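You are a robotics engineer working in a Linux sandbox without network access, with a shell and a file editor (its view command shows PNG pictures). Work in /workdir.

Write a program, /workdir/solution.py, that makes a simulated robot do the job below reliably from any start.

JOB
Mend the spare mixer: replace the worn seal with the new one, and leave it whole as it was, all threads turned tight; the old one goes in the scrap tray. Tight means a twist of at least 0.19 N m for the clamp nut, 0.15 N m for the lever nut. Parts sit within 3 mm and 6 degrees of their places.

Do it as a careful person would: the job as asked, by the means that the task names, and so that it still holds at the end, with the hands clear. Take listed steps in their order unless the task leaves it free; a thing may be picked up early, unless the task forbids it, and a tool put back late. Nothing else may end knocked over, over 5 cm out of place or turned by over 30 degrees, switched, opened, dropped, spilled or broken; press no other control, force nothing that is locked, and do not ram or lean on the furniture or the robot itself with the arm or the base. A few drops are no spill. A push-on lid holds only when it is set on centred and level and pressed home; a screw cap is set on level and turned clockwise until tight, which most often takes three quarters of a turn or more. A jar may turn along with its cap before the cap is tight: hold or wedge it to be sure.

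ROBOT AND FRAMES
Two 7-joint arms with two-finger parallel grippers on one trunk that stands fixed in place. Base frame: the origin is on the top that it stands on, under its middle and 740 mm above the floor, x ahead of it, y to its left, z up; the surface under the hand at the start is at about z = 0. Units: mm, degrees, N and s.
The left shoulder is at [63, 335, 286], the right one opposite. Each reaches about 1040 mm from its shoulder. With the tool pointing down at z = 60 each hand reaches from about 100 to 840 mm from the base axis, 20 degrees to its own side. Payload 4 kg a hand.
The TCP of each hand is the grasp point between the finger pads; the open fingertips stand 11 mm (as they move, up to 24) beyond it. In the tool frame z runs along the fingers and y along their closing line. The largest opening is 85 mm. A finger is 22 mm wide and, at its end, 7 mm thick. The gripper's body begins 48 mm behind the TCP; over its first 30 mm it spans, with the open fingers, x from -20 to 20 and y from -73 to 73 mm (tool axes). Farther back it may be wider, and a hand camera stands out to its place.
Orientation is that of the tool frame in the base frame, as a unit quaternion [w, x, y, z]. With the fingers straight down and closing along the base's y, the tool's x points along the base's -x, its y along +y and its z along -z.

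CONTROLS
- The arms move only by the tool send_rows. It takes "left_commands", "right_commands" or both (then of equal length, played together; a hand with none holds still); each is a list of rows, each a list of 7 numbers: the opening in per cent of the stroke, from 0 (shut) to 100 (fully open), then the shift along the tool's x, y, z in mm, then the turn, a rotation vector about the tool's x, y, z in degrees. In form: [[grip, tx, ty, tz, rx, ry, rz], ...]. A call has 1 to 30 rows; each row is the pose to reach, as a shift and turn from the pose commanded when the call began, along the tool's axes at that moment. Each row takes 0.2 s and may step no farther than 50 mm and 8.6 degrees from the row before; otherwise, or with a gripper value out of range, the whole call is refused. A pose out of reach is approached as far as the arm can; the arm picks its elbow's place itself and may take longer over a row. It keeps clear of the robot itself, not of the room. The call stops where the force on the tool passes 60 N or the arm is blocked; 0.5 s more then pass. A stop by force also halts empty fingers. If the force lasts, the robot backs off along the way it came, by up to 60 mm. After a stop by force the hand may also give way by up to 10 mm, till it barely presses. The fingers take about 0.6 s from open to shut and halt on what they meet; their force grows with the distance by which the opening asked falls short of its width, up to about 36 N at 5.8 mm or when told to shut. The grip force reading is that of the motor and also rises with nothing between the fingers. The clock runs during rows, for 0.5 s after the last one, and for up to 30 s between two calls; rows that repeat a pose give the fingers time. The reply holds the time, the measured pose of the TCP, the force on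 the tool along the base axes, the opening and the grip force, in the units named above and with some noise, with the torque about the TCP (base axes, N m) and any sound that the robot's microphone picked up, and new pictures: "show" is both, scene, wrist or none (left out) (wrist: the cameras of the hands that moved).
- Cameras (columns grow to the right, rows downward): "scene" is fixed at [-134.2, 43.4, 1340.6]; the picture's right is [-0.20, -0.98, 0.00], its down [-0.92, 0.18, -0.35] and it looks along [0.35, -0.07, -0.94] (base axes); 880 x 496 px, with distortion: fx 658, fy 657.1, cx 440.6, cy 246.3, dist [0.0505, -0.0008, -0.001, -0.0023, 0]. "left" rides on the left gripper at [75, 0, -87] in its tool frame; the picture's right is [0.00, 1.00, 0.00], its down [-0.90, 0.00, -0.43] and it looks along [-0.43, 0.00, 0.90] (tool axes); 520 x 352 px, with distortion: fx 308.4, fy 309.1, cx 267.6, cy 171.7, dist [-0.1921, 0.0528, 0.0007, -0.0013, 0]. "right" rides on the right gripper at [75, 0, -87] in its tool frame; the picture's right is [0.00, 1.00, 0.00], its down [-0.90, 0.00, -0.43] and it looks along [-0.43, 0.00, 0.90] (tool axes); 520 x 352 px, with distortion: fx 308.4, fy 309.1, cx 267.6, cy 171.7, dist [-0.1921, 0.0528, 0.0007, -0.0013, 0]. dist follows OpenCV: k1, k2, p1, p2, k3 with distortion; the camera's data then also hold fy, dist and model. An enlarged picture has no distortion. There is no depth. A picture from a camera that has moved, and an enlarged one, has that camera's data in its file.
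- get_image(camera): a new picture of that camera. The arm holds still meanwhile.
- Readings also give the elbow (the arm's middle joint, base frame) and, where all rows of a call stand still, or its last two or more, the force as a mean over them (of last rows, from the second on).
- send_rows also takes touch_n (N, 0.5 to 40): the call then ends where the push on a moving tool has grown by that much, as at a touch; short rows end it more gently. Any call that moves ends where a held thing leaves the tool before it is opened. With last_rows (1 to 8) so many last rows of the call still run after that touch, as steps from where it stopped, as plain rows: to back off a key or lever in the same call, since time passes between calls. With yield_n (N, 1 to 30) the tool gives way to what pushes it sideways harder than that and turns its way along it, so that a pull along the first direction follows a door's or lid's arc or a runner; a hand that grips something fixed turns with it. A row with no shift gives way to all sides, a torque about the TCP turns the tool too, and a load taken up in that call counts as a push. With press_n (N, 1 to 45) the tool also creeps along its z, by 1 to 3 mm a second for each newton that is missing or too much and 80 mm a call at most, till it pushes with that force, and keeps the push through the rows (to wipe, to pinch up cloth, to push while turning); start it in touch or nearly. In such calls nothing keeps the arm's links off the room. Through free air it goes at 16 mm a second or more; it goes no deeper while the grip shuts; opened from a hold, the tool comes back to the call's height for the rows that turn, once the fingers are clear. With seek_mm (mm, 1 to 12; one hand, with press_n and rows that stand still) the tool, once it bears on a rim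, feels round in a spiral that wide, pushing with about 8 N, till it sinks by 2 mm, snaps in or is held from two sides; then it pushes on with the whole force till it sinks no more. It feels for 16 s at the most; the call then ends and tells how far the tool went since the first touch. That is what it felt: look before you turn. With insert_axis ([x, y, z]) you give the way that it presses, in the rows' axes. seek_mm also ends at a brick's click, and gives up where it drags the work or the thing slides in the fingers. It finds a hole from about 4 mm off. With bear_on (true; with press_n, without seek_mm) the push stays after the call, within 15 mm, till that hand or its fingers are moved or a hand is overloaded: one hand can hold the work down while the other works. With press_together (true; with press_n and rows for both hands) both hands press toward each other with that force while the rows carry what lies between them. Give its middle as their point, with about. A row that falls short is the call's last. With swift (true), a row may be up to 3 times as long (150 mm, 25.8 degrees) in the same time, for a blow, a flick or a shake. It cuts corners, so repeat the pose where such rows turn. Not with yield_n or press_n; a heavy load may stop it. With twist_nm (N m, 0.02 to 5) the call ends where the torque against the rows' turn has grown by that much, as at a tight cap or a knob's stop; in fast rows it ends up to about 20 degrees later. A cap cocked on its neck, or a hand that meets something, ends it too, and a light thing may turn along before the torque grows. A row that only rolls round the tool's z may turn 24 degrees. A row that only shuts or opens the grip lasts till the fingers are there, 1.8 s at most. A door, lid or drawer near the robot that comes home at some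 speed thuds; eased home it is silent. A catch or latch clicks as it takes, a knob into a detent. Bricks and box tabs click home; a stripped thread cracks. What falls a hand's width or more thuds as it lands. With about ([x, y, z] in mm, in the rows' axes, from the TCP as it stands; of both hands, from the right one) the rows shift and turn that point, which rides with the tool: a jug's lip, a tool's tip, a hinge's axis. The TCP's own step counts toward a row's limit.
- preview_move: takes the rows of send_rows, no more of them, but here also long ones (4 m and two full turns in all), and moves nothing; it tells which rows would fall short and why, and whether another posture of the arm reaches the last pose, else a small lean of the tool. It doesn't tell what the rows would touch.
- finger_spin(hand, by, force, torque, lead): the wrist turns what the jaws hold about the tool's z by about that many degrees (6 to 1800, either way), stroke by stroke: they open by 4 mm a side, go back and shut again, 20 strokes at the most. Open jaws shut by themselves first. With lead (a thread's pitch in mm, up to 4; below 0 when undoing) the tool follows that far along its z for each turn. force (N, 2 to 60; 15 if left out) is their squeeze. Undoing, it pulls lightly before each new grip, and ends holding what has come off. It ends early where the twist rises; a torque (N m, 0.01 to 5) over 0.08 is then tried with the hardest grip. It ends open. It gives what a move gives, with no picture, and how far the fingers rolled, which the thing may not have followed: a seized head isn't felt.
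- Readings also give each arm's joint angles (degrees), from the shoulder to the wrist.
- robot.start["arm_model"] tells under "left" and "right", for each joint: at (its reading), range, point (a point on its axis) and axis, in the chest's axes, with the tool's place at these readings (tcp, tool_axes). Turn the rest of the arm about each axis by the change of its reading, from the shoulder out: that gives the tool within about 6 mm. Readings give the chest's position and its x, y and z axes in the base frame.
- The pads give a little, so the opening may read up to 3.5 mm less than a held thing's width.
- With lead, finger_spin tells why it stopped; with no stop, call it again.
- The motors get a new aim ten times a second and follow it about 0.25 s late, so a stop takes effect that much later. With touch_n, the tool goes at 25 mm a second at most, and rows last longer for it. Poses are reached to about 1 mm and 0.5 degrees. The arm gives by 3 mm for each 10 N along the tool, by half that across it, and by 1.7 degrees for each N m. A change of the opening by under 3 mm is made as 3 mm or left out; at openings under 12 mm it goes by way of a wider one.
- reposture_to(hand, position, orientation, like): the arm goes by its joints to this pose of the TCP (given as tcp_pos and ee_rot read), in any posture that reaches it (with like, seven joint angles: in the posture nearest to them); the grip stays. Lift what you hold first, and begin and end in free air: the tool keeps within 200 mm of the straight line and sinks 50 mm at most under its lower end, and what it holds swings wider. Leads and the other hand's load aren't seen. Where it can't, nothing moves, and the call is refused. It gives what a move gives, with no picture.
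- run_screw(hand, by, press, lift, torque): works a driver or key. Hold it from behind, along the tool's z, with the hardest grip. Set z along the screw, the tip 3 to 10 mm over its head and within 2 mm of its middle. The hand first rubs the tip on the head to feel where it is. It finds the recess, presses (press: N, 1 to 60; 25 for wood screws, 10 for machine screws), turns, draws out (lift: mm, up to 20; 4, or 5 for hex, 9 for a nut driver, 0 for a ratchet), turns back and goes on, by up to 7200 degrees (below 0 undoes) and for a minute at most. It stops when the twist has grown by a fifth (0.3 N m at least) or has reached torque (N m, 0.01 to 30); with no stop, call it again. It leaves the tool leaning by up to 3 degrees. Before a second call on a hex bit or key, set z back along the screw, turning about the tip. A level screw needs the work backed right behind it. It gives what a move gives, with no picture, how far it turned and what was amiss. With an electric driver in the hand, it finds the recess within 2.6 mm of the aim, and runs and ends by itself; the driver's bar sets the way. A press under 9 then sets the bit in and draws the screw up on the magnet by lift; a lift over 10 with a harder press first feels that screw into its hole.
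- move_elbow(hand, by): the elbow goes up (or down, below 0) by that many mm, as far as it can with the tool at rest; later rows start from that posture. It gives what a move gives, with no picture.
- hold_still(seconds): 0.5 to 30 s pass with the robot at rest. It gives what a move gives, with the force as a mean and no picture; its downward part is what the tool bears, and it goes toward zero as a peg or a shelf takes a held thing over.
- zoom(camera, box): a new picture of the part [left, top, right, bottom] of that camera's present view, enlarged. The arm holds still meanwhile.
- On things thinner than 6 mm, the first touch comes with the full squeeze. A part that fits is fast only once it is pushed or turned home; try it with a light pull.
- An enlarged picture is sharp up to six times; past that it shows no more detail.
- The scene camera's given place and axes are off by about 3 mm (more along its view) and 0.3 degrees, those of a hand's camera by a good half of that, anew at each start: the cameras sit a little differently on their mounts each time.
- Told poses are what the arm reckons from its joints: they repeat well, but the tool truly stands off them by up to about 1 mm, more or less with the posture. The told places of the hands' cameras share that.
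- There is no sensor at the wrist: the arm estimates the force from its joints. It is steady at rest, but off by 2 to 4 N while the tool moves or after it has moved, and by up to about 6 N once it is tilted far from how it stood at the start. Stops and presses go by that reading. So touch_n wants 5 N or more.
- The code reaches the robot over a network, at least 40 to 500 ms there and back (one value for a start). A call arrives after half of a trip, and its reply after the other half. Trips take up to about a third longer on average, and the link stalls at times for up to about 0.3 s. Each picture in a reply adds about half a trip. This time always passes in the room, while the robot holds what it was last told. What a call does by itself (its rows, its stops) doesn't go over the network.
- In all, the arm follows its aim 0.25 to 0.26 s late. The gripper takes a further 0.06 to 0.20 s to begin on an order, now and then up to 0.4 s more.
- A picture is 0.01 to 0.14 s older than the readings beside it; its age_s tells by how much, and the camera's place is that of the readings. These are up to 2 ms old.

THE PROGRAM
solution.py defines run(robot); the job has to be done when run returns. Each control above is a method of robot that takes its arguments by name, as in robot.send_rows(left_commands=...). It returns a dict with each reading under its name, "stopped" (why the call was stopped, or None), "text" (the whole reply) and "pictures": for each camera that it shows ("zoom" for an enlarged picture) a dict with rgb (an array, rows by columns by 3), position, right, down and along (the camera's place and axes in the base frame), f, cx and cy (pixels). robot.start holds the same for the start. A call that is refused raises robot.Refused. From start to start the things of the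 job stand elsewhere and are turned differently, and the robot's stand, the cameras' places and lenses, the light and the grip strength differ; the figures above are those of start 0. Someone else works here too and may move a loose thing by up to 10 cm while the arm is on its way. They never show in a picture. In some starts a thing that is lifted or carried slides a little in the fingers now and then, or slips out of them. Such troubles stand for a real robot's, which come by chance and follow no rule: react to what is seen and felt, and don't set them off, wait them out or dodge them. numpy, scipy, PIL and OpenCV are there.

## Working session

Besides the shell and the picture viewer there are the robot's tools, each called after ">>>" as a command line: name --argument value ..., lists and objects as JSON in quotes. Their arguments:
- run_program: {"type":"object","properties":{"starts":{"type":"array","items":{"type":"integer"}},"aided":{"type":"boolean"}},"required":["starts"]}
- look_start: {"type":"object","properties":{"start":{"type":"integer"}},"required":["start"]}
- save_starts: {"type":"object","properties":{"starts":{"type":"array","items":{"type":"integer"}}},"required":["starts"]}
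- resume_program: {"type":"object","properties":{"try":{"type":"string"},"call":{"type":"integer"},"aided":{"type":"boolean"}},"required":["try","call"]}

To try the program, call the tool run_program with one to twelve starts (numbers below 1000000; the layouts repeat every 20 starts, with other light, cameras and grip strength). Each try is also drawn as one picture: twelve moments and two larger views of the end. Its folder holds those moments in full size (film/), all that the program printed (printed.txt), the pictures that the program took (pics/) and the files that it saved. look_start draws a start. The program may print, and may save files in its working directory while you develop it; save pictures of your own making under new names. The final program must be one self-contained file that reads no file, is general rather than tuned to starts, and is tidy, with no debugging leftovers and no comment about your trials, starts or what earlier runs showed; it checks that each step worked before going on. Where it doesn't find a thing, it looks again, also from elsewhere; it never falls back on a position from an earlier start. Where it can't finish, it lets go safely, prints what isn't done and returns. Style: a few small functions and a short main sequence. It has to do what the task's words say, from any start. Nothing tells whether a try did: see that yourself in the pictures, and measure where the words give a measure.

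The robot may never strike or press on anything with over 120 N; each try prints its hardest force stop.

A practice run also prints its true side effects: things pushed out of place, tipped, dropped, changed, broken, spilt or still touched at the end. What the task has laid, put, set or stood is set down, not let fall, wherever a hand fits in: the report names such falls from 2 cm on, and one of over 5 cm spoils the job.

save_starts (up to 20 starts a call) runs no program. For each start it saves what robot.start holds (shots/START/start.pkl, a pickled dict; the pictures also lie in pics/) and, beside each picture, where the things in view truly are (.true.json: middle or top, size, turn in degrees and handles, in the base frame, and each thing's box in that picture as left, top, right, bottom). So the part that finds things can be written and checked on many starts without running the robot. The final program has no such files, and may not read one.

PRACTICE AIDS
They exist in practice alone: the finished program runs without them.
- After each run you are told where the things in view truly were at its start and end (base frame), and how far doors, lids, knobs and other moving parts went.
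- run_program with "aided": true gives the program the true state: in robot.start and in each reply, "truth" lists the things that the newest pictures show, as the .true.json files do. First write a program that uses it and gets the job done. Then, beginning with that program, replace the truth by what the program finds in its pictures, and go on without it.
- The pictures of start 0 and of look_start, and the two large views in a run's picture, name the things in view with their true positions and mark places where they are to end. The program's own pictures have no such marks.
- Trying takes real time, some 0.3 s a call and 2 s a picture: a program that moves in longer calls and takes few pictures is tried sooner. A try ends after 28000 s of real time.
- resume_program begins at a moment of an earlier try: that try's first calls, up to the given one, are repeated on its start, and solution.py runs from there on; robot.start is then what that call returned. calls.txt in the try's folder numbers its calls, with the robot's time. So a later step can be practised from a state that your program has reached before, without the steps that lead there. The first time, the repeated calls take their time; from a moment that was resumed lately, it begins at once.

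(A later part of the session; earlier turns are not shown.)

```bash
cd /workdir && sed -n 720,1100p core.py
```

```text
    # -------- handling

    def close_on(self, part, foot, yaw):
        arm = self.arm
        arm.to(width=0).run()
        if abs(arm.reading("opening") - part.width + 1) > max(3.5, 0.11 * part.width):
            raise Trouble(f"the fingers did not get the {part.name}")
        place, axes = arm.measured()
        self.held_yaw = wrap(yaw - arm.heading)
        arm.hold((0, 0, (foot - place[2]) / axes[2, 2]))

    def release(self):
        arm = self.arm
        arm.let_go()
        if not arm.width:
            arm.to(width=arm.reading("opening") + 14).run()

    def reach_down(self, part, pose, heading):
        """Lowers the open fingers round a part, along its axis."""
        arm, axis = self.arm, axes_of(pose)[:, 2]
        above, grip = pose[:3] + (part.height + 30) * axis, pose[:3] + part.grip * axis
        arm.to(above, heading=heading, width=part.width + 14).run()
        arm.lean(*np.degrees(np.arcsin([-axis @ unit(heading + 90), axis @ unit(heading)])))
        arm.to(above, above[2]).run()
        if arm.lower(grip, grip[2]) > grip[2] + 3:
            self.clutter += [(*(grip + side * (part.width / 2 + 10) * unit(heading + 90))[:2], 5, arm.place[2])
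                             for side in (1, -1)]
            raise Trouble(f"the fingers do not get down round the {part.name}")

    def take_off(self, part):
        """Takes a part off the mixer."""
        arm = self.arm
        self.travel(self.axis)
        yaw = self.inspect(part)[3]
        heading = arm.easy(self.axis) - stroke(part) / 2
        if part.flats:
            heading += wrap(yaw + 180 - heading, 360 if part is LEVER else part.flats)
        self.reach_down(part, self.seat(part), heading)
        if part.pitch:
            self.unscrew(part)
        self.stack.pop()
        self.close_on(part, arm.place[2] - part.grip if part.pitch else part.seat, yaw + stroke(part))
        arm.to(z=arm.place[2] + 20, pace=4).run()

    def unscrew(self, part):
        """Undoes a nut stroke by stroke, till a light pull lifts it."""
        arm, start, z = self.arm, self.arm.heading, part.seat + part.grip
        for count in range(1, 20):
            z = min(z + part.pitch * stroke(part) / 360, part.seat + part.grip + part.pitch * part.turns)
            arm.to(width=0).to(self.axis, z, start + stroke(part)).run()
            free = count * stroke(part) > 360 * part.turns + 60 or part in self.fallen
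            if free and not arm.to(z=z + 8, pace=4).run(touch_n=7):
                return
            arm.to(self.axis, z, width=part.width + 14).to(heading=start).run()
        raise Trouble(f"the {part.name} does not come off")

    def pick(self, part):
        """Picks a loose part up, from the side that leaves the fingers most room."""
        self.use(self.arm_for(self.loose[part]))
        arm, pose = self.arm, self.locate(part)
        easy, step = arm.easy(pose), 360 if part is LEVER else part.flats or 15
        ways = easy + wrap(pose[3] + 180 + np.arange(0, 360, step) - easy)
        room = [gaps(hand_round(part), pose[None, :3], way, self.obstacles(without=part))[0] for way in ways]
        heading = ways[np.argmax(np.minimum(room, 20) - abs(ways - easy) / 15)]
        self.travel(pose, heading)
        hover = pose[2] + max(part.height + 40, part.grip + 30)
        if max(room) > 0:
            arm.to(pose, hover).run()
        elif arm.lower(pose, hover) > hover + 5:
            raise Trouble(f"the hand does not get near the {part.name}")
        score, seen = self.close_up(part, pose).find(part, pose, [8, 8, 0, 10, 0, 0])[0]
        if score < 0.35:
            raise Trouble(f"the {part.name} is no longer there")
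        self.reach_down(part, seen, heading)
        self.close_on(part, *pose[2:4])
        del self.loose[part]
        arm.to(z=pose[2] + 30, pace=10).unlean()

    def set_down(self, part, place, heading):
        """Carries the held part to a place on the table or in the tray and sets it down by touch."""
        arm = self.arm
        self.travel(place, heading)
        arm.to(place, TALLEST + 10).run()
        seen = part.pivot or self.measure_hold(part)
        arm.to(place, TALLEST + 8, heading).run()
        if arm.lower(place, place[2] - 8) > place[2] + 10 and seen:
            self.clutter.append((*place[:2], part.width / 2, arm.place[2]))
            raise Trouble(f"something is in the way of the {part.name}")
        pose = np.array([*arm.place[:2], place[2], arm.heading + self.held_yaw, 0, 0])
        self.release()
        if not seen:
            raise Trouble(f"the {part.name} was not seen in the fingers")
        self.loose[part] = pose

    def park(self, part):
        """Sets the held part on bare table, in easy reach and with room to work on it."""
        arm, obstacles, choices = self.arm, self.obstacles(), []
        ahead, aside = (self.bare[:, :2] - self.axis).T
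        outside = cdist(self.bare, [self.loose[TRAY][:3]])[:, 0] > 70
        places = self.bare[outside & (aside > 60) & (ahead < np.where(aside > 300, 220, 100))]
        reach = cdist(places[:, :2], [arm.shoulder[:2]])[:, 0]
        for heading in range(-160, 161, 10):
            twist = abs(heading - bearing((places - arm.shoulder).T))
            able = (twist < 100) & (arm.can_swing(places, heading) if part.pivot else abs(reach - 475) < 145)
            gap = gaps(SWEEP if part.pivot else hand_round(part), places[able], heading, obstacles)
            merit = np.minimum(gap, 18) - twist[able] / 10 - cdist(places[able, :2], [self.axis])[:, 0] / 25
            merit += np.minimum(reach[able], 360) / 4
            choices += [(value, place, heading) for value, place in zip(merit[gap > 0], places[able][gap > 0])]
        if not choices:
            raise Trouble(f"there is no room for the {part.name}")
        self.set_down(part, *max(choices, key=lambda choice: choice[0])[1:])

    def scrap(self, part):
        """Lays the held part in the tray and makes sure that it lies there."""
        tray = self.locate(TRAY)
        easy = self.arm.easy(tray)
        self.set_down(part, np.array([*tray[:2], TRAY_FLOOR]), easy + wrap(tray[3] + 90 - easy, 180))
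        if apart(self.locate(TRAY), self.locate(part)) > 22:
            raise Trouble(f"the {part.name} is not in the tray")

    def put_on(self, part):
        """Sets the held part onto the mixer, by sight and then by touch, and makes it fast."""
        arm, base, easy = self.arm, self.base, self.arm.easy(self.axis)
        heading = easy + stroke(part) / 2
        if part.period and not part.pitch:
            heading += wrap(self.spout - self.held_yaw - easy, 180 if part is NEW_SEAL else 360)
        self.travel(self.axis - (part.width / 2 + 25) * unit(heading)[:2], heading)
        if not self.measure_hold(part):
            raise Trouble(f"the {part.name} is not seen in the fingers")
        score, aim = self.close_up(base, self.seat(base)).find(base, self.seat(base), [5, 5, 0, 30, 0, 0])[0]
        aim = aim if score > 0.35 else self.axis
        arm.to(aim, self.top + 12, heading, pace=10).run()
        if not self.slide_on(part, aim):
            if part is CARTRIDGE and part in self.fallen:  # its stem tells its turn only to a quarter
                self.held_yaw += 90
            raise Trouble(f"the {part.name} does not go on")
        self.stack.append(part)
        self.screw_on(part) if part.pitch else self.release()
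        if part is COVER:
            self.press_home(part)
        if self.inspect(part)[2] > part.seat + 3.5 and part.pitch:
            raise Trouble(f"the {part.name} stands too high")

    def slide_on(self, part, aim):
        """Lowers the held part to where it rests on the mixer, feeling round where it catches. Tells whether it is on."""
        arm, rest = self.arm, part.seat + part.pitch * part.turns
        arm.snapped = False
        arm.lower(aim, rest - 8, 8)
        for reach in (5, 7, 0):
            if arm.place[2] > rest + 2:
                self.measure_hold(part)
            if arm.place[2] < rest + 2.5 + 3 * (part is COVER):
                return True
            if reach:
                arm.seek(reach)
        return False

    def press_home(self, part):
        """Presses a part into its snap with the fingertips."""
        arm, width = self.arm, 0.55 * part.width
        z = part.seat + part.height + fingertips(width)
        arm.rise(z + 10).to(self.axis).to(width=width).run()
        for force in (30, 42):
            if not arm.snapped:
                arm.to(self.axis, z + 6).run()
                arm.to(z=z - 25, pace=2).run(touch_n=force)
        if not arm.snapped:
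            raise Trouble(f"the {part.name} does not snap home")

    def screw_on(self, part):
        """Runs a nut down stroke by stroke and turns it tight."""
        arm, start = self.arm, self.arm.heading
        z = part.seat + part.pitch * part.turns
        for count in range(int(np.ceil((part.turns + 0.5) * 360 / stroke(part)))):
            if count:
                self.release()
                arm.unlean().to(self.axis, z + part.grip, start).run()
                self.close_on(part, z, 0)
            z = max(part.seat, z - part.pitch * stroke(part) / 360)
            if arm.to(None, z - 0.5, start - stroke(part), roll=15).run(twist_nm=0.5):
                break
        arm.let_go()
        for _ in range(4):
            arm.reply = self.robot.finger_spin(hand=arm.side, by=180 * part.turns, force=60, lead=part.pitch, torque=part.tight)
            arm.width = arm.reading("opening")
            arm.believe(*arm.measured(), arm.heading)
            if "torque asked" in (arm.reply["stopped"] or ""):
                return
        raise Trouble(f"the {part.name} does not get tight")

    # -------- after a fall

    def recover(self, part):
        """Finds a part that has gone astray and stands it upright."""
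        self.fallen.append(part)
        shape = self.search(part)
        for _ in range(3):
            if shape in FALLEN.get(part, ()):
                shape = self.identify(part, self.erect(part, shape))
        if shape is not part:
            raise Trouble(f"the {part.name} was not stood upright")

    def search(self, part):
        """Looks on the mixer, and wherever the table has changed since the start. Gives the shape that was found."""
        if self.identify_on_mixer(part, 0.63):
            return part
        known = self.footprints(TRAY) + [(*self.axis, 30, 185), (*self.stand[:2], 18, 25)]
        known += [(*(self.axis + d * unit(self.spout)[:2]), 12, 180) for d in (35, 50, 65, 80)]
        for lookout in LOOKOUTS:
            self.use(self.left)
            places = changes(self.views[lookout], self.overlook(lookout), known)
            for place in [place for place in places if self.within_reach(place)][:3]:
                with suppress(Trouble):
                    shape = self.identify(part, place)
                    if shape:
                        return shape
                known.append((*place[:2], 20, 12))
        if self.identify_on_mixer(part, 0.45):
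            return part
        raise Trouble(f"the {part.name} is nowhere to be seen")

    def within_reach(self, place):
        ahead, aside = place[:2] - self.axis
        return (ahead < (340 if aside > 150 else 180) and aside < 650 and place[0] > 60
                and 250 < apart(place, self.arm_for(place).shoulder) < 720)

    def from_two_sides(self, part, point, half):
        """Two views of a point, from high enough to pass the missing part wherever it is."""
        views = []
        for swing in (-60, 60):
            self.travel(point, self.arm.easy(point) + swing, over=part.height)
            views.append(self.arm.look(point, half))
        return Stereo(views)

    def identify(self, part, place):
        """Notes a part that is near a place on the table, whichever way up, and gives its shape."""
        self.use(self.arm_for(place))
        reach = 65 if part is LEVER else 45
        view = self.from_two_sides(part, place + 15 * UP, reach + 45)
        for z, rise in ((2, 2.9), (16, 12)):
            fits = [(*fit, shape) for shape in (part, *FALLEN.get(part, ()))
                    for fit in view.find(shape, [*place[:2], z, 0, 0, 0], [reach, reach, rise, 180, 3, 3])
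                    if all(apart(fit[1], other) > 15 for other in self.footprints(TRAY))]
            score, pose, shape = max(fits, key=lambda fit: fit[0], default=(0, None, None))
            if score > 0.45:
                self.loose[shape] = pose * [1, 1, 1, 1, 0, 0]
                return shape

    def identify_on_mixer(self, part, least):
        """Notes a part that has dropped onto the mixer, into its place or askew."""
        low, high = part.seat - 1, self.stack[-1].seat + self.stack[-1].height + 10
        view = self.from_two_sides(part, np.array([*self.axis, (low + high + part.height) / 2]), 30 + 0.6 * part.height)
        rest = part.seat + part.pitch * part.turns
        seated = view.find(part, [*self.axis, rest, self.spout, 0, 0], [2, 2, 2, 180, 3, 3])[0]
        askew = view.find(part, [*self.axis, (low + high) / 2, 0, 0, 0], [25, 25, (high - low) / 2, 180, 35, 35], tries=12)[0]
        if max(seated[0], askew[0]) < least:
            return None
        if seated[0] > askew[0] - 0.03 and (part is not LEVER or abs(wrap(seated[1][3] - self.spout)) < 20):
            self.stack.append(part)
        else:
            self.loose[part] = askew[1]
        return part

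    def erect(self, part, shape):
        """Carries a fallen part to a free place and stands it up there. Gives that place."""
        self.pick(shape)
        self.park(shape)
        place, lying_shape = self.loose.pop(shape)[:3], FALLEN[part][0]
        leans = LEANS if shape is not lying_shape or abs(self.held_yaw) > 90 else LEANS[::-1]
        if shape is not lying_shape:
            self.tip(shape, place, leans)
            place = place + (part.height - 2 * shape.pivot[0]) * unit(self.arm.heading)
        self.tip(lying_shape, place, leans)
        return place

    def tip(self, shape, place, leans):
        """Leans the open hand round a fallen part, grips it and swings it through a quarter turn."""
        arm, (before, after) = self.arm, shape.pivot
        arm.offset = (before - shape.grip) * UP
        arm.lean(0, leans[0]).to(place, before + 1, width=shape.width + 14).run()
        self.close_on(shape, before, 0)
        arm.to(z=65, pace=10).lean(0, leans[1]).to().to(z=after + 5, pace=10).run()
        arm.lower(place, after - 5, 12)
        self.release()

    # -------- the steps

    def move(self, part, deliver):
        """Takes a part from wherever it is and delivers it. After a mishap it begins anew."""
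        for _ in range(6):
            try:
                if self.arm.holding:
                    self.park(part)
                if part not in self.stack and part not in self.loose:
                    self.recover(part)
                self.take_off(part) if part in self.stack else self.pick(part)
                return deliver(part)
            except (Trouble, self.robot.Refused) as trouble:
                print(f"{part.name}: {trouble}")
                self.back_off(part)
        raise Trouble(f"the {part.name} could not be handled")

    def back_off(self, part):
        """Goes straight up, with the part if that is in the fingers and free."""
        arm = self.arm
        arm.path = arm.path[:1]
        self.loose = {thing: pose for thing, pose in self.loose.items() if not thing.pivot}
        if part in self.stack or not arm.holding:
            self.release()
        with suppress(Trouble):
            arm.to(z=arm.place[2] + 20, pace=4).rise(self.top + 60).run()

    def withdraw(self):
        """Sets down whatever is still in the fingers, and takes the hand clear."""
        arm = self.arm
        arm.path = arm.path[:1]
        with suppress(Trouble, self.robot.Refused):
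            if arm.holding:
                self.travel(self.loose[TRAY])
                arm.lower(None, -5)
        with suppress(Trouble, self.robot.Refused):
            self.release()
            arm.rise(320).run()


def run(robot):
    job = Job(robot)
    upper = [LEVER_NUT, LEVER, COVER, CLAMP_NUT, RING, CARTRIDGE]
    steps = [(part, job.park) for part in upper] + [(WORN_SEAL, job.scrap)]
    steps += [(part, job.put_on) for part in [NEW_SEAL] + upper[::-1]]
    try:
        job.survey()
        while steps:
            job.move(*steps[0])
            del steps[0]
    except (Trouble, robot.Refused) as trouble:
        print(f"Given up: {trouble}.")
        print("Not done:", ", ".join(f"{deliver.__name__} {part.name}" for part, deliver in steps))
    job.withdraw()
```

```bash
cd /workdir && cat dev/hook.py && cat sum.sh dev/say.sh dev/ln.sh
```

```text
# ================================================================ dev hook
import zlib as _zl, base64 as _b64, os as _os, pickle as _pk, time as _time, traceback as _tb, sys as _sys
np.set_printoptions(precision=1, suppress=True, linewidth=220)
_LIMIT = 1500; _LOG = open('log.txt', 'a'); _TR = {}; _S = dict(n=0, t=0, pic=None, seen=set(), job=None)
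_NAMES = {'lever': 'mixer lever', 'cover': 'chrome cover', 'cartridge': 'mixer cartridge', 'mixer': 'lever nut'}
def _dump(rec, tag=''):
    _os.makedirs('rec', exist_ok=True); _pk.dump(rec, open(f"rec/{tag}{rec['n']:03d}.pkl", 'wb'))
def _log(*a): print(*a, file=_LOG, flush=True)
def _who():
    f = _sys._getframe(2)
    while f and not isinstance(f.f_locals.get('self'), Job): f = f.f_back
    return f.f_code.co_name if f else '?'
def print(*a, **k):
    import builtins
    if k or a[0].startswith(('Given', 'FAILED')): builtins.print(*a, **k)
    if not k: _log('SAY', *a)
def _true(name):
    t = _TR.get(_NAMES.get(name, name))
    if not t: return None
    c = np.array(t['centre'], float); yaw = t['yaw'] + 270
    if name == 'lever': c[:2] -= 33.5 * unit(yaw)[:2]
    return np.array([c[0], c[1], c[2] - t['size'][2] / 2, yaw, t['tilt']])
def _inject(name, k):
    """_S['drop'] = number of held, free rows still to go before the fingers let go"""
    job = _S['job']
    if name != 'send_rows' or _S.get('drop') is None or not job.arm.holding or len(k) > 2: return False
    if _sys._getframe(4).f_code.co_name in ('close_on', 'unscrew', 'screw_on', 'release', 'tip'): return False
    key = f'{job.arm.side}_commands'; rows = k[key]
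    if _S['drop'] >= len(rows): _S['drop'] -= len(rows); return False
    i = _S.pop('drop'); w = (job.arm.reading('opening') + 5) / 0.85
    k[key] = rows[:i] + [[w] + row[1:] for row in rows[i:i + 2]]
    return True
class _Robot:
    def __init__(s, r): s.r = r; s.start = r.start; s.Refused = r.Refused; s.note(r.start)
    def note(s, r):
        for t in r.get('truth') or []:
            if 'centre' in t: _TR[t['name']] = t
    def __getattr__(s, name):
        def call(**k):
            if _S['t'] > _LIMIT and not _S.get('over'): _S['over'] = True; raise TimeoutError('over the dev time limit')
            fake = _inject(name, k)
            r = getattr(s.r, name)(**k)
            if fake: r = dict(r, stopped='INJECTED: the held thing left the tool')
            _S['n'] += 1; s.note(r); _S['t'] = r.get('time_s', _S['t'])
            h = k.get('hand') or k.get('camera') or ('left' if 'left_commands' in k else 'right')
            extra = [l for l in r['text'].split('\n') if not l.startswith(('left_', 'right_', 'chest', 'time_s', 'stopped in', 'stops so', 'camera', 'picture'))]
            extra = [l for l in extra if l.startswith('heard') or name == 'finger_spin' or 'seek_mm' in k or l[:40] not in _S['seen']]
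            _S['seen'].update(l[:40] for l in extra)
            if name in ('get_image', 'zoom'):
                _S['pic'] = dict(n=_S['n'], pic=list(r['pictures'].values())[0], truth=dict(_TR), finds=[], seen=[t['name'] for t in r.get('truth') or []])
                arm = _S['job'].arm; _S['pic'].update(hand=arm.measured(), mount=arm.measured()[1] @ arm.mount * (h != 'scene'), who=_who()); _dump(_S['pic'])
            elif name != 'preview_move':
                lim = {a: b for a, b in k.items() if a not in ('left_commands', 'right_commands', 'show', 'hand', 'position', 'orientation', 'like')}
                _log(f"[{_S['n']}] t={_S['t']} {_who()} {h[0]} {name if name != 'send_rows' else ''}{lim or ''} p={r[h + '_tcp_pos']} F={r[h + '_ft_force']} Mz={r[h + '_moment'][2]} w={r[h + '_opening']} gf={r[h + '_finger_force']} j={[int(v) for v in r[h + '_joint angles']]} {('STOP ' + r['stopped'][:90]) if r['stopped'] else ''}")
            for l in extra: _log('   >>', l[:300])
            return r
        return call
_find = View.find; _init = View.__init__
def _init2(self, *a): _init(self, *a); self.n = _S['n']
View.__init__ = _init2
def _shape(part): return next((k + 1 for p in FALLEN for k, q in enumerate(FALLEN[p]) if q is part), 0)
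def _find2(self, part, guess, reach, tries=3):
    t = _time.time(); fits = _find(self, part, guess, reach, tries); score, pose = fits[0]
    f = _sys._getframe(1)
    while f.f_code.co_name.startswith('<'): f = f.f_back
    who = f.f_code.co_name; rec = _S['pic']; arm = _S['job'].arm; world = pose.copy()
    if who == 'measure_hold':
        p, H = arm.measured(); world[:3] = p + H @ pose[:3]; world[3] += bearing(H[:, 0])
    tr = _true(part.name); err = ''
    if tr is not None: err = f"err={world[:3] - tr[:3]} {wrap(world[3] - tr[3], part.period) if part.period else 0:.1f} tilt={tr[4]}"
    _log(f"  FIND {rec['n']} {who} {part.name}{'/%d' % _shape(part) if part.pivot else ''} {[round(float(f[0]), 2) for f in fits[:3]]} {pose} {err} {_time.time() - t:.1f}s")
    k = dict(who=who, part=part.name, shape=_shape(part), guess=guess, reach=reach, tries=tries, fits=fits, true=tr, hand=arm.measured(), mount=arm.mount, side=arm.side)
    k.update(dict(views=[v.n for v in self.views]) if isinstance(self, Stereo) else dict(eye=self.eye, axes=self.axes))
    rec['finds'].append(k); _dump(rec)
    return fits
View.find = _find2
_changes = changes
def changes(before, after, known):
    out = _changes(before, after, known); t = _TR.get(_NAMES.get(_S['part'], _S['part']), {})
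    _log('  CHANGES', [(int(p[0]), int(p[1])) for p in out if _S['job'].within_reach(p)][:5], 'true', t.get('centre'), 'tilt', t.get('tilt'))
    _dump(dict(n=after.n, before=before.n, known=known, part=_S['part'], true=t), 'c')
    return out
def _parts(): return {p.name: p for p in globals().values() if isinstance(p, Part)}
def _pack(v):
    if isinstance(v, Part): return ('PART', v.name)
    if isinstance(v, Arm): return ('ARM', v.side)
    if isinstance(v, View): return ('VIEW', dict(rgb=v.rgb, lens=v.lens, axes=v.axes, eye=v.eye, n=v.n, slope=np.zeros(v.slope.shape, bool)))
    if isinstance(v, dict): return ('DICT', [(_pack(a), _pack(b)) for a, b in v.items()])
    if isinstance(v, list): return [_pack(x) for x in v]
    return v
def _unpack(v, job):
    if isinstance(v, tuple) and len(v) == 2 and isinstance(v[0], str):
        if v[0] == 'PART': return _parts()[v[1]]
        if v[0] == 'VIEW':
            view = View.__new__(View); vars(view).update(v[1]); return view
        if v[0] == 'ARM': return getattr(job, v[1])
        if v[0] == 'DICT': return {_unpack(a, job): _unpack(b, job) for a, b in v[1]}
    if isinstance(v, list): return [_unpack(x, job) for x in v]
    return v
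def _save(job, key):
    st = dict(key=key, n=_S['n'], t=_S['t'], truth=dict(_TR), job={k: _pack(v) for k, v in vars(job).items() if k not in ('robot', 'left', 'right')}, arms={})
    for a in (job.left, job.right):
        d = {k: _pack(v) for k, v in vars(a).items() if k not in ('robot', 'reply', 'picture')}
        d['reply'] = {k: v for k, v in a.reply.items() if k not in ('pictures', 'truth', 'arm_model')}
        d['picture'] = dict(a.picture, rgb=np.zeros(a.picture['rgb'].shape, np.uint8)); st['arms'][a.side] = d
    _os.makedirs('state', exist_ok=True); open(f"state/{_S['n']:03d} {key}.pkl", 'wb').write(_zl.compress(_pk.dumps(st)))
def _restore(job, st):
    _S['n'], _S['t'] = st['n'], st['t']; _TR.update(st['truth'])
    for k, v in st['job'].items(): setattr(job, k, _unpack(v, job))
    for side, d in st['arms'].items():
        for k, v in d.items(): setattr(getattr(job, side), k, v if k in ('reply', 'picture') else _unpack(v, job))
def _trace(name):
    f = getattr(Job, name)
    def g(self, *a, **k):
        _S['job'] = self; key = ' '.join([name, *(getattr(x, 'name', getattr(x, '__name__', '')) for x in a)]).strip(); top = not _S.get('depth')
        if top and _S.get('resume'):
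            if key != _S['resume']['key']: return
            _restore(self, _S.pop('resume'))
        if top: _save(self, key)
        if name == 'move': _S['part'] = a[0].name
        if name == 'recover': _save(self, key)
        _log('==', key, f"t={_S['t']} call={_S['n']}"); _S['depth'] = _S.get('depth', 0) + 1
        try: r = f(self, *a, **k)
        finally: _S['depth'] -= 1
        if name == 'calibrate': _log('  CAL', self.arm.side, self.axis, self.arm.mount)
        return r
    g.__name__ = name; setattr(Job, name, g)
for _n in ('survey', 'calibrate', 'move', 'take_off', 'park', 'scrap', 'pick', 'put_on', 'screw_on', 'back_off', 'recover', 'identify', 'identify_on_mixer', 'erect', 'tip'):
    if hasattr(Job, _n): _trace(_n)
_run = run
def run(robot):
    if '_RESUME' in globals():
        _S['resume'] = st = _pk.loads(_zl.decompress(_b64.b64decode(_RESUME))); start = dict(robot.start)
        start.update({'arm_model': {s: {'point': np.zeros((7, 3))} for s in ('left', 'right')}, 'chest position': [0, 0, 0], 'pictures': {'left': None, 'right': None}})
    r = _Robot(robot)
    if '_RESUME' in globals(): r.start = start
    try: _run(r)
    except Exception:
        _log('FAILED', _tb.format_exc()[-900:]); print('FAILED', _tb.format_exc().strip().split('\n')[-1])
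        r.get_image(camera='left'); r.get_image(camera='scene')
    _log('END', _S['t'], {n: _true(n) for n in ('lever nut', 'lever', 'cover', 'clamp nut', 'thrust ring', 'cartridge', 'new seal', 'worn seal')})
#!/bin/sh
cd /workdir; date; for d in runs/$1*; do echo $d $(grep "^==" $d/log.txt | tail -1) $(grep "^END" $d/log.txt | cut -c1-10) seeks $(grep -c "seek_mm" $d/log.txt); grep -E "^SAY|^[A-Za-z.]*(Error|Trouble|Refused|Slipped)" $d/log.txt | cut -c1-200; done
#!/bin/sh
# say.sh RUN : one line per mishap, with the step
cd /workdir; for d in runs/$1*; do echo "## $d"; awk '/^== move/{sub(/ t=.*/,"");step=substr($0,9)} /^== (erect|tip)/{print "   " NR ": " substr($0,4,30)} /^SAY|FAILED|Error/{m=substr($0,1,105); if(m!=last){print NR ": [" step "] " m}; last=m}' $d/log.txt | sed 's/SAY [a-z ]*: //' | head -${N:-26}; done
#!/bin/sh
# ln.sh RUN FROM TO
cd /workdir; sed -n "$2,$3p" runs/$1/log.txt | grep -v ">> [0-9.]* times" | sed -e 's/ gf=[-0-9.]*//' -e 's/ Mz=[-0-9.]*//' -e 's/, /,/g' -e 's/   */ /g' -e 's/stopped in row/row/' -e "s/{'touch_n': \([0-9]*\)}/T\1/" -e 's/(.* hand): the force on the tool changed.*/touch/' -e 's/ t=[0-9.]*//' | if [ -z "$J" ]; then sed 's/ j=\[[^]]*\]//'; else cat; fi | cut -c1-${W:-180}
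```

>>> run_program --starts '[200,201,202,203,204,205,206,207,208,209]' --aided true

```text
start 200: the program ran to its end; ended at 843 s after 394 calls; force stops 0; side effects: none; picture: runs/026_start200/film.png
truly, at the start (base frame, mm): new seal middle [215.0, 46.0, 22.0], turned -119.0 degrees; mixer lever middle [246.0, -120.0, 162.0], turned -90.0 degrees; chrome cover middle [279.0, -120.0, 111.0], turned -90.0 degrees; lever nut middle [279.0, -120.0, 174.0], turned -90.0 degrees; scrap tray top [349.0, 111.0, 4.0], turned -105.0 degrees; yellow plum jar middle [289.0, -380.0, 35.0], turned -90.0 degrees; glass lid middle [309.0, -290.0, 7.0], turned -90.0 degrees; spare mixer leaflet middle [538.0, -109.0, 133.0], turned -91.0 degrees; glass lid middle [379.0, -380.0, 7.0], turned -90.0 degrees; cherry jar middle [199.0, -385.0, 35.0], turned -90.0 degrees; glass lid middle [219.0, -295.0, 7.0], turned -90.0 degrees; yellow plum jar middle [284.0, -470.0, 35.0], turned -90.0 degrees; glass lid middle [374.0, -475.0, 7.0], turned -90.0 degrees; scrap tray middle [349.0, 111.0, 13.0], turned -105.0 degrees
truly, at the end (base frame, mm): mixer cartridge middle [279.0, -119.0, 135.0], turned -90.0 degrees; mixer lever middle [247.0, -119.0, 162.0], turned -91.0 degrees; chrome cover middle [279.0, -120.0, 111.0], turned -80.0 degrees; lever nut middle [279.0, -119.0, 174.0], turned -176.0 degrees; worn seal middle [354.0, 111.0, 8.0], turned -43.0 degrees; scrap tray top [350.0, 111.0, 4.0], turned -105.0 degrees; spare mixer leaflet middle [538.0, -109.0, 133.0], turned -91.0 degrees; glass lid middle [309.0, -290.0, 7.0], turned -90.0 degrees; glass lid middle [219.0, -295.0, 7.0], turned -90.0 degrees; seal stand middle [216.0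, 48.0, 9.0], turned 61.0 degrees; preserving rack middle [289.0, -640.0, 15.0], turned -90.0 degrees; yellow plum jar middle [284.0, -470.0, 35.0], turned -90.0 degrees; preserving leaflet middle [546.0, -640.0, 133.0], turned -90.0 degrees; yellow plum jar middle [289.0, -380.0, 35.0], turned -90.0 degrees; cherry jar middle [194.0, -475.0, 35.0], turned -90.0 degrees; scrap tray middle [350.0, 111.0, 13.0], turned -105.0 degrees

start 201: the program ran to its end; ended at 856 s after 404 calls; force stops 0; side effects: none; picture: runs/026_start201/film.png
truly, at the start (base frame, mm): new seal middle [146.0, 138.0, 22.0], turned -58.0 degrees; mixer lever middle [246.0, -20.0, 162.0], turned -90.0 degrees; chrome cover middle [279.0, -20.0, 111.0], turned -90.0 degrees; lever nut middle [279.0, -20.0, 174.0], turned -90.0 degrees; scrap tray top [363.0, 148.0, 4.0], turned -79.0 degrees; spare mixer leaflet middle [550.0, -24.0, 133.0], turned -90.0 degrees; glass lid middle [309.0, -190.0, 7.0], turned -90.0 degrees; yellow plum jar middle [289.0, -280.0, 35.0], turned -90.0 degrees; glass lid middle [219.0, -195.0, 7.0], turned -90.0 degrees; glass lid middle [379.0, -280.0, 7.0], turned -90.0 degrees; scrap tray middle [363.0, 148.0, 13.0], turned -79.0 degrees; cherry jar middle [199.0, -285.0, 35.0], turned -90.0 degrees; yellow plum jar middle [284.0, -370.0, 35.0], turned -90.0 degrees; glass lid middle [374.0, -375.0, 7.0], turned -90.0 degrees; seal stand middle [146.0, 138.0, 9.0], turned 122.0 degrees
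truly, at the end (base frame, mm): mixer lever middle [246.0, -20.0, 162.0], turned -90.0 degrees; chrome cover middle [279.0, -20.0, 111.0], turned -88.0 degrees; lever nut middle [279.0, -19.0, 174.0], turned 126.0 degrees; worn seal middle [367.0, 149.0, 8.0], turned -20.0 degrees; scrap tray top [364.0, 148.0, 4.0], turned -79.0 degrees; spare mixer leaflet middle [550.0, -24.0, 133.0], turned -90.0 degrees; glass lid middle [309.0, -190.0, 7.0], turned -90.0 degrees; glass lid middle [219.0, -195.0, 7.0], turned -90.0 degrees; scrap tray middle [364.0, 148.0, 13.0], turned -79.0 degrees; seal stand middle [146.0, 137.0, 9.0], turned 122.0 degrees; preserving rack middle [289.0, -540.0, 15.0], turned -90.0 degrees; yellow plum jar middle [289.0, -280.0, 35.0], turned -90.0 degrees; preserving leaflet middle [546.0, -540.0, 133.0], turned -90.0 degrees; cherry jar middle [199.0, -285.0, 35.0], turned -90.0 degrees; glass lid middle [379.0, -280.0, 7.0], turned -90.0 degrees; yellow plum jar middle [284.0, -370.0, 35.0], turned -90.0 degrees

start 202: the program ran to its end; ended at 880 s after 424 calls; force stops 0; side effects: none; picture: runs/026_start202/film.png
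truly, at the start (base frame, mm): new seal middle [217.0, 153.0, 22.0], turned -83.0 degrees; mixer lever middle [296.0, -20.0, 162.0], turned -90.0 degrees; chrome cover middle [329.0, -20.0, 111.0], turned -90.0 degrees; lever nut middle [329.0, -20.0, 174.0], turned -90.0 degrees; scrap tray top [393.0, 211.0, 4.0], turned -68.0 degrees; scrap tray middle [393.0, 211.0, 13.0], turned -68.0 degrees; spare mixer leaflet middle [585.0, 7.0, 133.0], turned -89.0 degrees; seal stand middle [217.0, 153.0, 9.0], turned 97.0 degrees; glass lid middle [359.0, -190.0, 7.0], turned -90.0 degrees; yellow plum jar middle [339.0, -280.0, 35.0], turned -90.0 degrees; glass lid middle [269.0, -195.0, 7.0], turned -90.0 degrees
truly, at the end (base frame, mm): mixer cartridge middle [330.0, -19.0, 135.0], turned -91.0 degrees; mixer lever middle [297.0, -19.0, 162.0], turned -91.0 degrees; chrome cover middle [329.0, -20.0, 111.0], turned -142.0 degrees; lever nut middle [330.0, -19.0, 174.0], turned 114.0 degrees; worn seal middle [397.0, 213.0, 8.0], turned 23.0 degrees; scrap tray top [393.0, 212.0, 4.0], turned -68.0 degrees; spare mixer leaflet middle [585.0, 7.0, 133.0], turned -89.0 degrees; glass lid middle [359.0, -190.0, 7.0], turned -90.0 degrees; glass lid middle [269.0, -195.0, 7.0], turned -90.0 degrees; seal stand middle [216.0, 154.0, 9.0], turned 97.0 degrees; preserving rack middle [339.0, -540.0, 15.0], turned -90.0 degrees; yellow plum jar middle [339.0, -280.0, 35.0], turned -90.0 degrees; scrap tray middle [393.0, 212.0, 13.0], turned -68.0 degrees; cherry jar middle [249.0, -285.0, 35.0], turned -90.0 degrees; glass lid middle [429.0, -280.0, 7.0], turned -90.0 degrees; preserving leaflet middle [596.0, -540.0, 133.0], turned -90.0 degrees

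start 203: the program ran to its end; ended at 827 s after 391 calls; force stops 0; side effects: none; picture: runs/026_start203/film.png
truly, at the start (base frame, mm): new seal middle [156.0, 6.0, 22.0], turned -71.0 degrees; mixer lever middle [246.0, -120.0, 162.0], turned -90.0 degrees; chrome cover middle [279.0, -120.0, 111.0], turned -90.0 degrees; lever nut middle [279.0, -120.0, 174.0], turned -90.0 degrees; scrap tray top [345.0, 117.0, 4.0], turned -87.0 degrees; scrap tray middle [345.0, 117.0, 13.0], turned -87.0 degrees; spare mixer leaflet middle [540.0, -127.0, 133.0], turned -88.0 degrees
truly, at the end (base frame, mm): mixer cartridge middle [279.0, -119.0, 135.0], turned -91.0 degrees; mixer lever middle [246.0, -118.0, 162.0], turned -91.0 degrees; chrome cover middle [279.0, -120.0, 111.0], turned -123.0 degrees; lever nut middle [279.0, -119.0, 174.0], turned -180.0 degrees; worn seal middle [347.0, 117.0, 8.0], turned -20.0 degrees; scrap tray top [345.0, 117.0, 4.0], turned -87.0 degrees; spare mixer leaflet middle [540.0, -127.0, 133.0], turned -88.0 degrees; glass lid middle [309.0, -290.0, 7.0], turned -90.0 degrees; seal stand middle [156.0, 6.0, 9.0], turned 109.0 degrees; glass lid middle [219.0, -295.0, 7.0], turned -90.0 degrees; preserving rack middle [289.0, -640.0, 15.0], turned -90.0 degrees; yellow plum jar middle [284.0, -470.0, 35.0], turned -90.0 degrees; preserving leaflet middle [546.0, -640.0, 133.0], turned -90.0 degrees; yellow plum jar middle [289.0, -380.0, 35.0], turned -90.0 degrees; cherry jar middle [194.0, -475.0, 35.0], turned -90.0 degrees; scrap tray middle [345.0, 117.0, 13.0], turned -87.0 degrees

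start 204: the program ran to its end; ended at 854 s after 396 calls; force stops 0; side effects: none; picture: runs/026_start204/film.png
truly, at the start (base frame, mm): new seal middle [122.0, -16.0, 22.0], turned -109.0 degrees; mixer lever middle [246.0, -120.0, 162.0], turned -90.0 degrees; chrome cover middle [279.0, -120.0, 111.0], turned -90.0 degrees; lever nut middle [279.0, -120.0, 174.0], turned -90.0 degrees; scrap tray top [348.0, 2.0, 4.0], turned -11.0 degrees; spare mixer leaflet middle [536.0, -22.0, 133.0], turned -91.0 degrees; scrap tray middle [348.0, 2.0, 13.0], turned -11.0 degrees; yellow plum jar middle [289.0, -380.0, 35.0], turned -90.0 degrees; cherry jar middle [199.0, -385.0, 35.0], turned -90.0 degrees
truly, at the end (base frame, mm): mixer lever middle [246.0, -119.0, 162.0], turned -91.0 degrees; chrome cover middle [279.0, -120.0, 111.0], turned -94.0 degrees; lever nut middle [279.0, -119.0, 174.0], turned 115.0 degrees; worn seal middle [349.0, -1.0, 8.0], turned -127.0 degrees; scrap tray top [348.0, 2.0, 4.0], turned -11.0 degrees; scrap tray middle [348.0, 2.0, 13.0], turned -11.0 degrees; glass lid middle [309.0, -290.0, 7.0], turned -90.0 degrees; spare mixer leaflet middle [536.0, -22.0, 133.0], turned -91.0 degrees; glass lid middle [219.0, -295.0, 7.0], turned -90.0 degrees; seal stand middle [123.0, -15.0, 9.0], turned 71.0 degrees; preserving rack middle [289.0, -640.0, 15.0], turned -90.0 degrees; yellow plum jar middle [284.0, -470.0, 35.0], turned -90.0 degrees; preserving leaflet middle [546.0, -640.0, 133.0], turned -90.0 degrees; yellow plum jar middle [289.0, -380.0, 35.0], turned -90.0 degrees; cherry jar middle [194.0, -475.0, 35.0], turned -90.0 degrees; cherry jar middle [199.0, -385.0, 35.0], turned -90.0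 degrees

start 205: the program ran to its end; ended at 1017 s after 422 calls; force stops 0; side effects: none; picture: runs/026_start205/film.png
truly, at the start (base frame, mm): new seal middle [329.0, 37.0, 22.0], turned -53.0 degrees; mixer lever middle [346.0, -120.0, 162.0], turned -90.0 degrees; chrome cover middle [379.0, -120.0, 111.0], turned -90.0 degrees; lever nut middle [379.0, -120.0, 174.0], turned -90.0 degrees; scrap tray top [466.0, 68.0, 4.0], turned -120.0 degrees; seal stand middle [329.0, 37.0, 9.0], turned 127.0 degrees; scrap tray middle [466.0, 68.0, 13.0], turned -120.0 degrees; glass lid middle [319.0, -295.0, 7.0], turned -90.0 degrees; cherry jar middle [299.0, -385.0, 35.0], turned -90.0 degrees; yellow plum jar middle [389.0, -380.0, 35.0], turned -90.0 degrees; glass lid middle [409.0, -290.0, 7.0], turned -90.0 degrees; spare mixer leaflet middle [653.0, -137.0, 133.0], turned -90.0 degrees
truly, at the end (base frame, mm): mixer lever middle [346.0, -118.0, 162.0], turned -92.0 degrees; chrome cover middle [379.0, -120.0, 111.0], turned -85.0 degrees; lever nut middle [379.0, -119.0, 174.0], turned 91.0 degrees; worn seal middle [469.0, 70.0, 8.0], turned -64.0 degrees; scrap tray top [467.0, 68.0, 4.0], turned -120.0 degrees; seal stand middle [327.0, 36.0, 9.0], turned 127.0 degrees; glass lid middle [409.0, -290.0, 7.0], turned -90.0 degrees; spare mixer leaflet middle [653.0, -137.0, 133.0], turned -90.0 degrees; glass lid middle [319.0, -295.0, 7.0], turned -90.0 degrees; cherry jar middle [294.0, -475.0, 35.0], turned -90.0 degrees; scrap tray middle [467.0, 68.0, 13.0], turned -120.0 degrees; preserving rack middle [389.0, -640.0, 15.0], turned -90.0 degrees; yellow plum jar middle [384.0, -470.0, 35.0], turned -90.0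 degrees; yellow plum jar middle [389.0, -380.0, 35.0], turned -90.0 degrees; cherry jar middle [299.0, -385.0, 35.0], turned -90.0 degrees; glass lid middle [479.0, -380.0, 7.0], turned -90.0 degrees

start 206: the program ran to its end; ended at 1062 s after 464 calls; force stops 0; side effects: none; picture: runs/026_start206/film.png
truly, at the start (base frame, mm): new seal middle [302.0, 83.0, 22.0], turned -97.0 degrees; mixer lever middle [296.0, -70.0, 162.0], turned -90.0 degrees; chrome cover middle [329.0, -70.0, 111.0], turned -90.0 degrees; lever nut middle [329.0, -70.0, 174.0], turned -90.0 degrees; scrap tray top [413.0, 168.0, 4.0], turned -94.0 degrees; seal stand middle [302.0, 83.0, 9.0], turned 83.0 degrees; scrap tray middle [413.0, 168.0, 13.0], turned -94.0 degrees; spare mixer leaflet middle [597.0, -98.0, 133.0], turned -90.0 degrees; glass lid middle [359.0, -240.0, 7.0], turned -90.0 degrees; glass lid middle [269.0, -245.0, 7.0], turned -90.0 degrees; yellow plum jar middle [339.0, -330.0, 35.0], turned -90.0 degrees; cherry jar middle [249.0, -335.0, 35.0], turned -90.0 degrees; glass lid middle [429.0, -330.0, 7.0], turned -90.0 degrees
truly, at the end (base frame, mm): mixer cartridge middle [329.0, -71.0, 135.0], turned 88.0 degrees; mixer lever middle [296.0, -69.0, 162.0], turned -92.0 degrees; chrome cover middle [329.0, -70.0, 111.0], turned -86.0 degrees; lever nut middle [329.0, -71.0, 174.0], turned 116.0 degrees; worn seal middle [414.0, 168.0, 8.0], turned -38.0 degrees; scrap tray top [413.0, 168.0, 4.0], turned -94.0 degrees; seal stand middle [302.0, 82.0, 9.0], turned 83.0 degrees; spare mixer leaflet middle [597.0, -98.0, 133.0], turned -90.0 degrees; glass lid middle [359.0, -240.0, 7.0], turned -90.0 degrees;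 glass lid middle [269.0, -245.0, 7.0], turned -90.0 degrees; preserving rack middle [339.0, -590.0, 15.0], turned -90.0 degrees; yellow plum jar middle [339.0, -330.0, 35.0], turned -90.0 degrees; cherry jar middle [249.0, -335.0, 35.0], turned -90.0 degrees; cherry jar middle [244.0, -425.0, 35.0], turned -90.0 degrees; yellow plum jar middle [334.0, -420.0, 35.0], turned -90.0 degrees; scrap tray middle [413.0, 168.0, 13.0], turned -94.0 degrees

start 207: the program ran to its end; ended at 902 s after 419 calls; force stops 0; side effects: none; picture: runs/026_start207/film.png
truly, at the start (base frame, mm): new seal middle [228.0, -45.0, 22.0], turned -91.0 degrees; mixer lever middle [346.0, -120.0, 162.0], turned -90.0 degrees; chrome cover middle [379.0, -120.0, 111.0], turned -90.0 degrees; lever nut middle [379.0, -120.0, 174.0], turned -90.0 degrees; scrap tray top [440.0, 127.0, 4.0], turned -95.0 degrees; scrap tray middle [440.0, 127.0, 13.0], turned -95.0 degrees; yellow plum jar middle [389.0, -380.0, 35.0], turned -90.0 degrees; cherry jar middle [299.0, -385.0, 35.0], turned -90.0 degrees; glass lid middle [319.0, -295.0, 7.0], turned -90.0 degrees; glass lid middle [409.0, -290.0, 7.0], turned -90.0 degrees; seal stand middle [228.0, -45.0, 9.0], turned 89.0 degrees; yellow plum jar middle [384.0, -470.0, 35.0], turned -90.0 degrees; cherry jar middle [294.0, -475.0, 35.0], turned -90.0 degrees; glass lid middle [479.0, -380.0, 7.0], turned -90.0 degrees; spare mixer leaflet middle [649.0, -62.0, 133.0], turned -89.0 degrees; glass lid middle [474.0, -475.0, 7.0], turned -90.0 degrees
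truly, at the end (base frame, mm): mixer cartridge middle [379.0, -120.0, 135.0], turned -91.0 degrees; mixer lever middle [346.0, -119.0, 162.0], turned -91.0 degrees; chrome cover middle [379.0, -120.0, 111.0], turned -100.0 degrees; lever nut middle [379.0, -120.0, 174.0], turned 138.0 degrees; worn seal middle [442.0, 126.0, 8.0], turned -36.0 degrees; scrap tray top [440.0, 127.0, 4.0], turned -95.0 degrees; glass lid middle [409.0, -290.0, 7.0], turned -90.0 degrees; seal stand middle [227.0, -46.0, 9.0], turned 89.0 degrees; spare mixer leaflet middle [649.0, -62.0, 133.0], turned -89.0 degrees; glass lid middle [319.0, -295.0, 7.0], turned -90.0 degrees; cherry jar middle [294.0, -475.0, 35.0], turned -90.0 degrees; preserving rack middle [389.0, -640.0, 15.0], turned -90.0 degrees; yellow plum jar middle [384.0, -470.0, 35.0], turned -90.0 degrees; yellow plum jar middle [389.0, -380.0, 35.0], turned -90.0 degrees; cherry jar middle [299.0, -385.0, 35.0], turned -90.0 degrees; scrap tray middle [440.0, 127.0, 13.0], turned -95.0 degrees

start 208: the program ran to its end; ended at 831 s after 389 calls; force stops 0; side effects: none; picture: runs/026_start208/film.png
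truly, at the start (base frame, mm): new seal middle [166.0, 46.0, 22.0], turned -108.0 degrees; mixer lever middle [196.0, -120.0, 162.0], turned -90.0 degrees; chrome cover middle [229.0, -120.0, 111.0], turned -90.0 degrees; lever nut middle [229.0, -120.0, 174.0], turned -90.0 degrees; scrap tray top [297.0, 126.0, 4.0], turned -97.0 degrees; spare mixer leaflet middle [493.0, -100.0, 133.0], turned -88.0 degrees; scrap tray middle [297.0, 126.0, 13.0], turned -97.0 degrees; seal stand middle [166.0, 46.0, 9.0], turned 72.0 degrees; glass lid middle [259.0, -290.0, 7.0], turned -90.0 degrees; yellow plum jar middle [239.0, -380.0, 35.0], turned -90.0 degrees; glass lid middle [169.0, -295.0, 7.0], turned -90.0 degrees; glass lid middle [329.0, -380.0, 7.0], turned -90.0 degrees
truly, at the end (base frame, mm): mixer cartridge middle [229.0, -120.0, 135.0], turned -90.0 degrees; mixer lever middle [196.0, -119.0, 162.0], turned -90.0 degrees; chrome cover middle [229.0, -120.0, 111.0], turned -105.0 degrees; lever nut middle [229.0, -120.0, 174.0], turned 116.0 degrees; worn seal middle [300.0, 125.0, 8.0], turned -26.0 degrees; scrap tray top [297.0, 125.0, 4.0], turned -97.0 degrees; spare mixer leaflet middle [493.0, -100.0, 133.0], turned -88.0 degrees; preserving leaflet middle [496.0, -640.0, 133.0], turned -90.0 degrees; glass lid middle [259.0, -290.0, 7.0], turned -90.0 degrees; seal stand middle [167.0, 48.0, 9.0], turned 72.0 degrees; glass lid middle [169.0, -295.0, 7.0], turned -90.0 degrees; preserving rack middle [239.0, -640.0, 15.0], turned -90.0 degrees; yellow plum jar middle [234.0, -470.0, 35.0], turned -90.0 degrees; yellow plum jar middle [239.0, -380.0, 35.0], turned -90.0 degrees; cherry jar middle [149.0, -385.0, 35.0], turned -90.0 degrees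; glass lid middle [324.0, -475.0, 7.0], turned -90.0 degrees

start 209: the program ran to its end; ended at 824 s after 391 calls; force stops 0; side effects: none; picture: runs/026_start209/film.png
truly, at the start (base frame, mm): new seal middle [306.0, 39.0, 22.0], turned -108.0 degrees; mixer lever middle [346.0, -120.0, 162.0], turned -90.0 degrees; chrome cover middle [379.0, -120.0, 111.0], turned -90.0 degrees; lever nut middle [379.0, -120.0, 174.0], turned -90.0 degrees; scrap tray top [448.0, 126.0, 4.0], turned -105.0 degrees; scrap tray middle [448.0, 126.0, 13.0], turned -105.0 degrees; glass lid middle [319.0, -295.0, 7.0], turned -90.0 degrees; seal stand middle [306.0, 39.0, 9.0], turned 72.0 degrees; spare mixer leaflet middle [636.0, -147.0, 133.0], turned -88.0 degrees; glass lid middle [409.0, -290.0, 7.0], turned -90.0 degrees; cherry jar middle [299.0, -385.0, 35.0], turned -90.0 degrees; yellow plum jar middle [389.0, -380.0, 35.0], turned -90.0 degrees
truly, at the end (base frame, mm): mixer cartridge middle [380.0, -119.0, 135.0], turned -89.0 degrees; mixer lever middle [347.0, -119.0, 162.0], turned -89.0 degrees; chrome cover middle [379.0, -120.0, 111.0], turned -39.0 degrees; lever nut middle [380.0, -119.0, 174.0], turned 130.0 degrees; worn seal middle [447.0, 128.0, 8.0], turned -47.0 degrees; scrap tray top [449.0, 126.0, 4.0], turned -105.0 degrees; spare mixer leaflet middle [636.0, -147.0, 133.0], turned -88.0 degrees; glass lid middle [409.0, -290.0, 7.0], turned -90.0 degrees; seal stand middle [306.0, 39.0, 9.0], turned 72.0 degrees; glass lid middle [319.0, -295.0, 7.0], turned -90.0 degrees; cherry jar middle [294.0, -475.0, 35.0], turned -90.0 degrees; preserving rack middle [389.0, -640.0, 15.0], turned -90.0 degrees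; yellow plum jar middle [384.0, -470.0, 35.0], turned -90.0 degrees; yellow plum jar middle [389.0, -380.0, 35.0], turned -90.0 degrees; cherry jar middle [299.0, -385.0, 35.0], turned -90.0 degrees; scrap tray middle [449.0, 126.0, 13.0], turned -105.0 degrees
```

```bash
cd /workdir && ./sum.sh 026; dev/say.sh 026
```

```text
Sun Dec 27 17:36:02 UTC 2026
runs/026_start200 == screw_on lever nut t=724.3 call=351 END 843.0 seeks 1
runs/026_start201 == screw_on lever nut t=741.3 call=361 END 856.4 seeks 0
runs/026_start202 == screw_on lever nut t=765.0 call=381 END 880.2 seeks 0
SAY worn seal: the worn seal is not in the tray
runs/026_start203 == screw_on lever nut t=700.4 call=348 END 827.4 seeks 1
runs/026_start204 == screw_on lever nut t=734.5 call=353 END 854.2 seeks 0
SAY lever: the lever is no longer there
runs/026_start205 == screw_on lever nut t=878.3 call=378 END 1017.1 seeks 1
SAY cartridge: the cartridge was not seen in the fingers
runs/026_start206 == screw_on lever nut t=938.0 call=421 END 1061.9 seeks 3
SAY cartridge: the cartridge was not seen in the fingers
SAY cartridge: the cartridge does not go on
SAY cartridge: the cartridge was not seen in the fingers
runs/026_start207 == screw_on lever nut t=780.0 call=376 END 902.3 seeks 1
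SAY lever nut: it slipped out of the fingers
runs/026_start208 == screw_on lever nut t=705.4 call=346 END 830.9 seeks 0
runs/026_start209 == screw_on lever nut t=704.9 call=348 END 823.6 seeks 1
## runs/026_start200
## runs/026_start201
## runs/026_start202
238: [worn seal scrap] the worn seal is not in the tray
## runs/026_start203
## runs/026_start204
425: [lever put_on] the lever is no longer there
## runs/026_start205
198: [cartridge park] the cartridge was not seen in the fingers
## runs/026_start206
200: [cartridge park] the cartridge was not seen in the fingers
345: [cartridge put_on] the cartridge does not go on
357: [cartridge put_on] the cartridge was not seen in the fingers
## runs/026_start207
76: [lever nut park] it slipped out of the fingers
## runs/026_start208
## runs/026_start209
```

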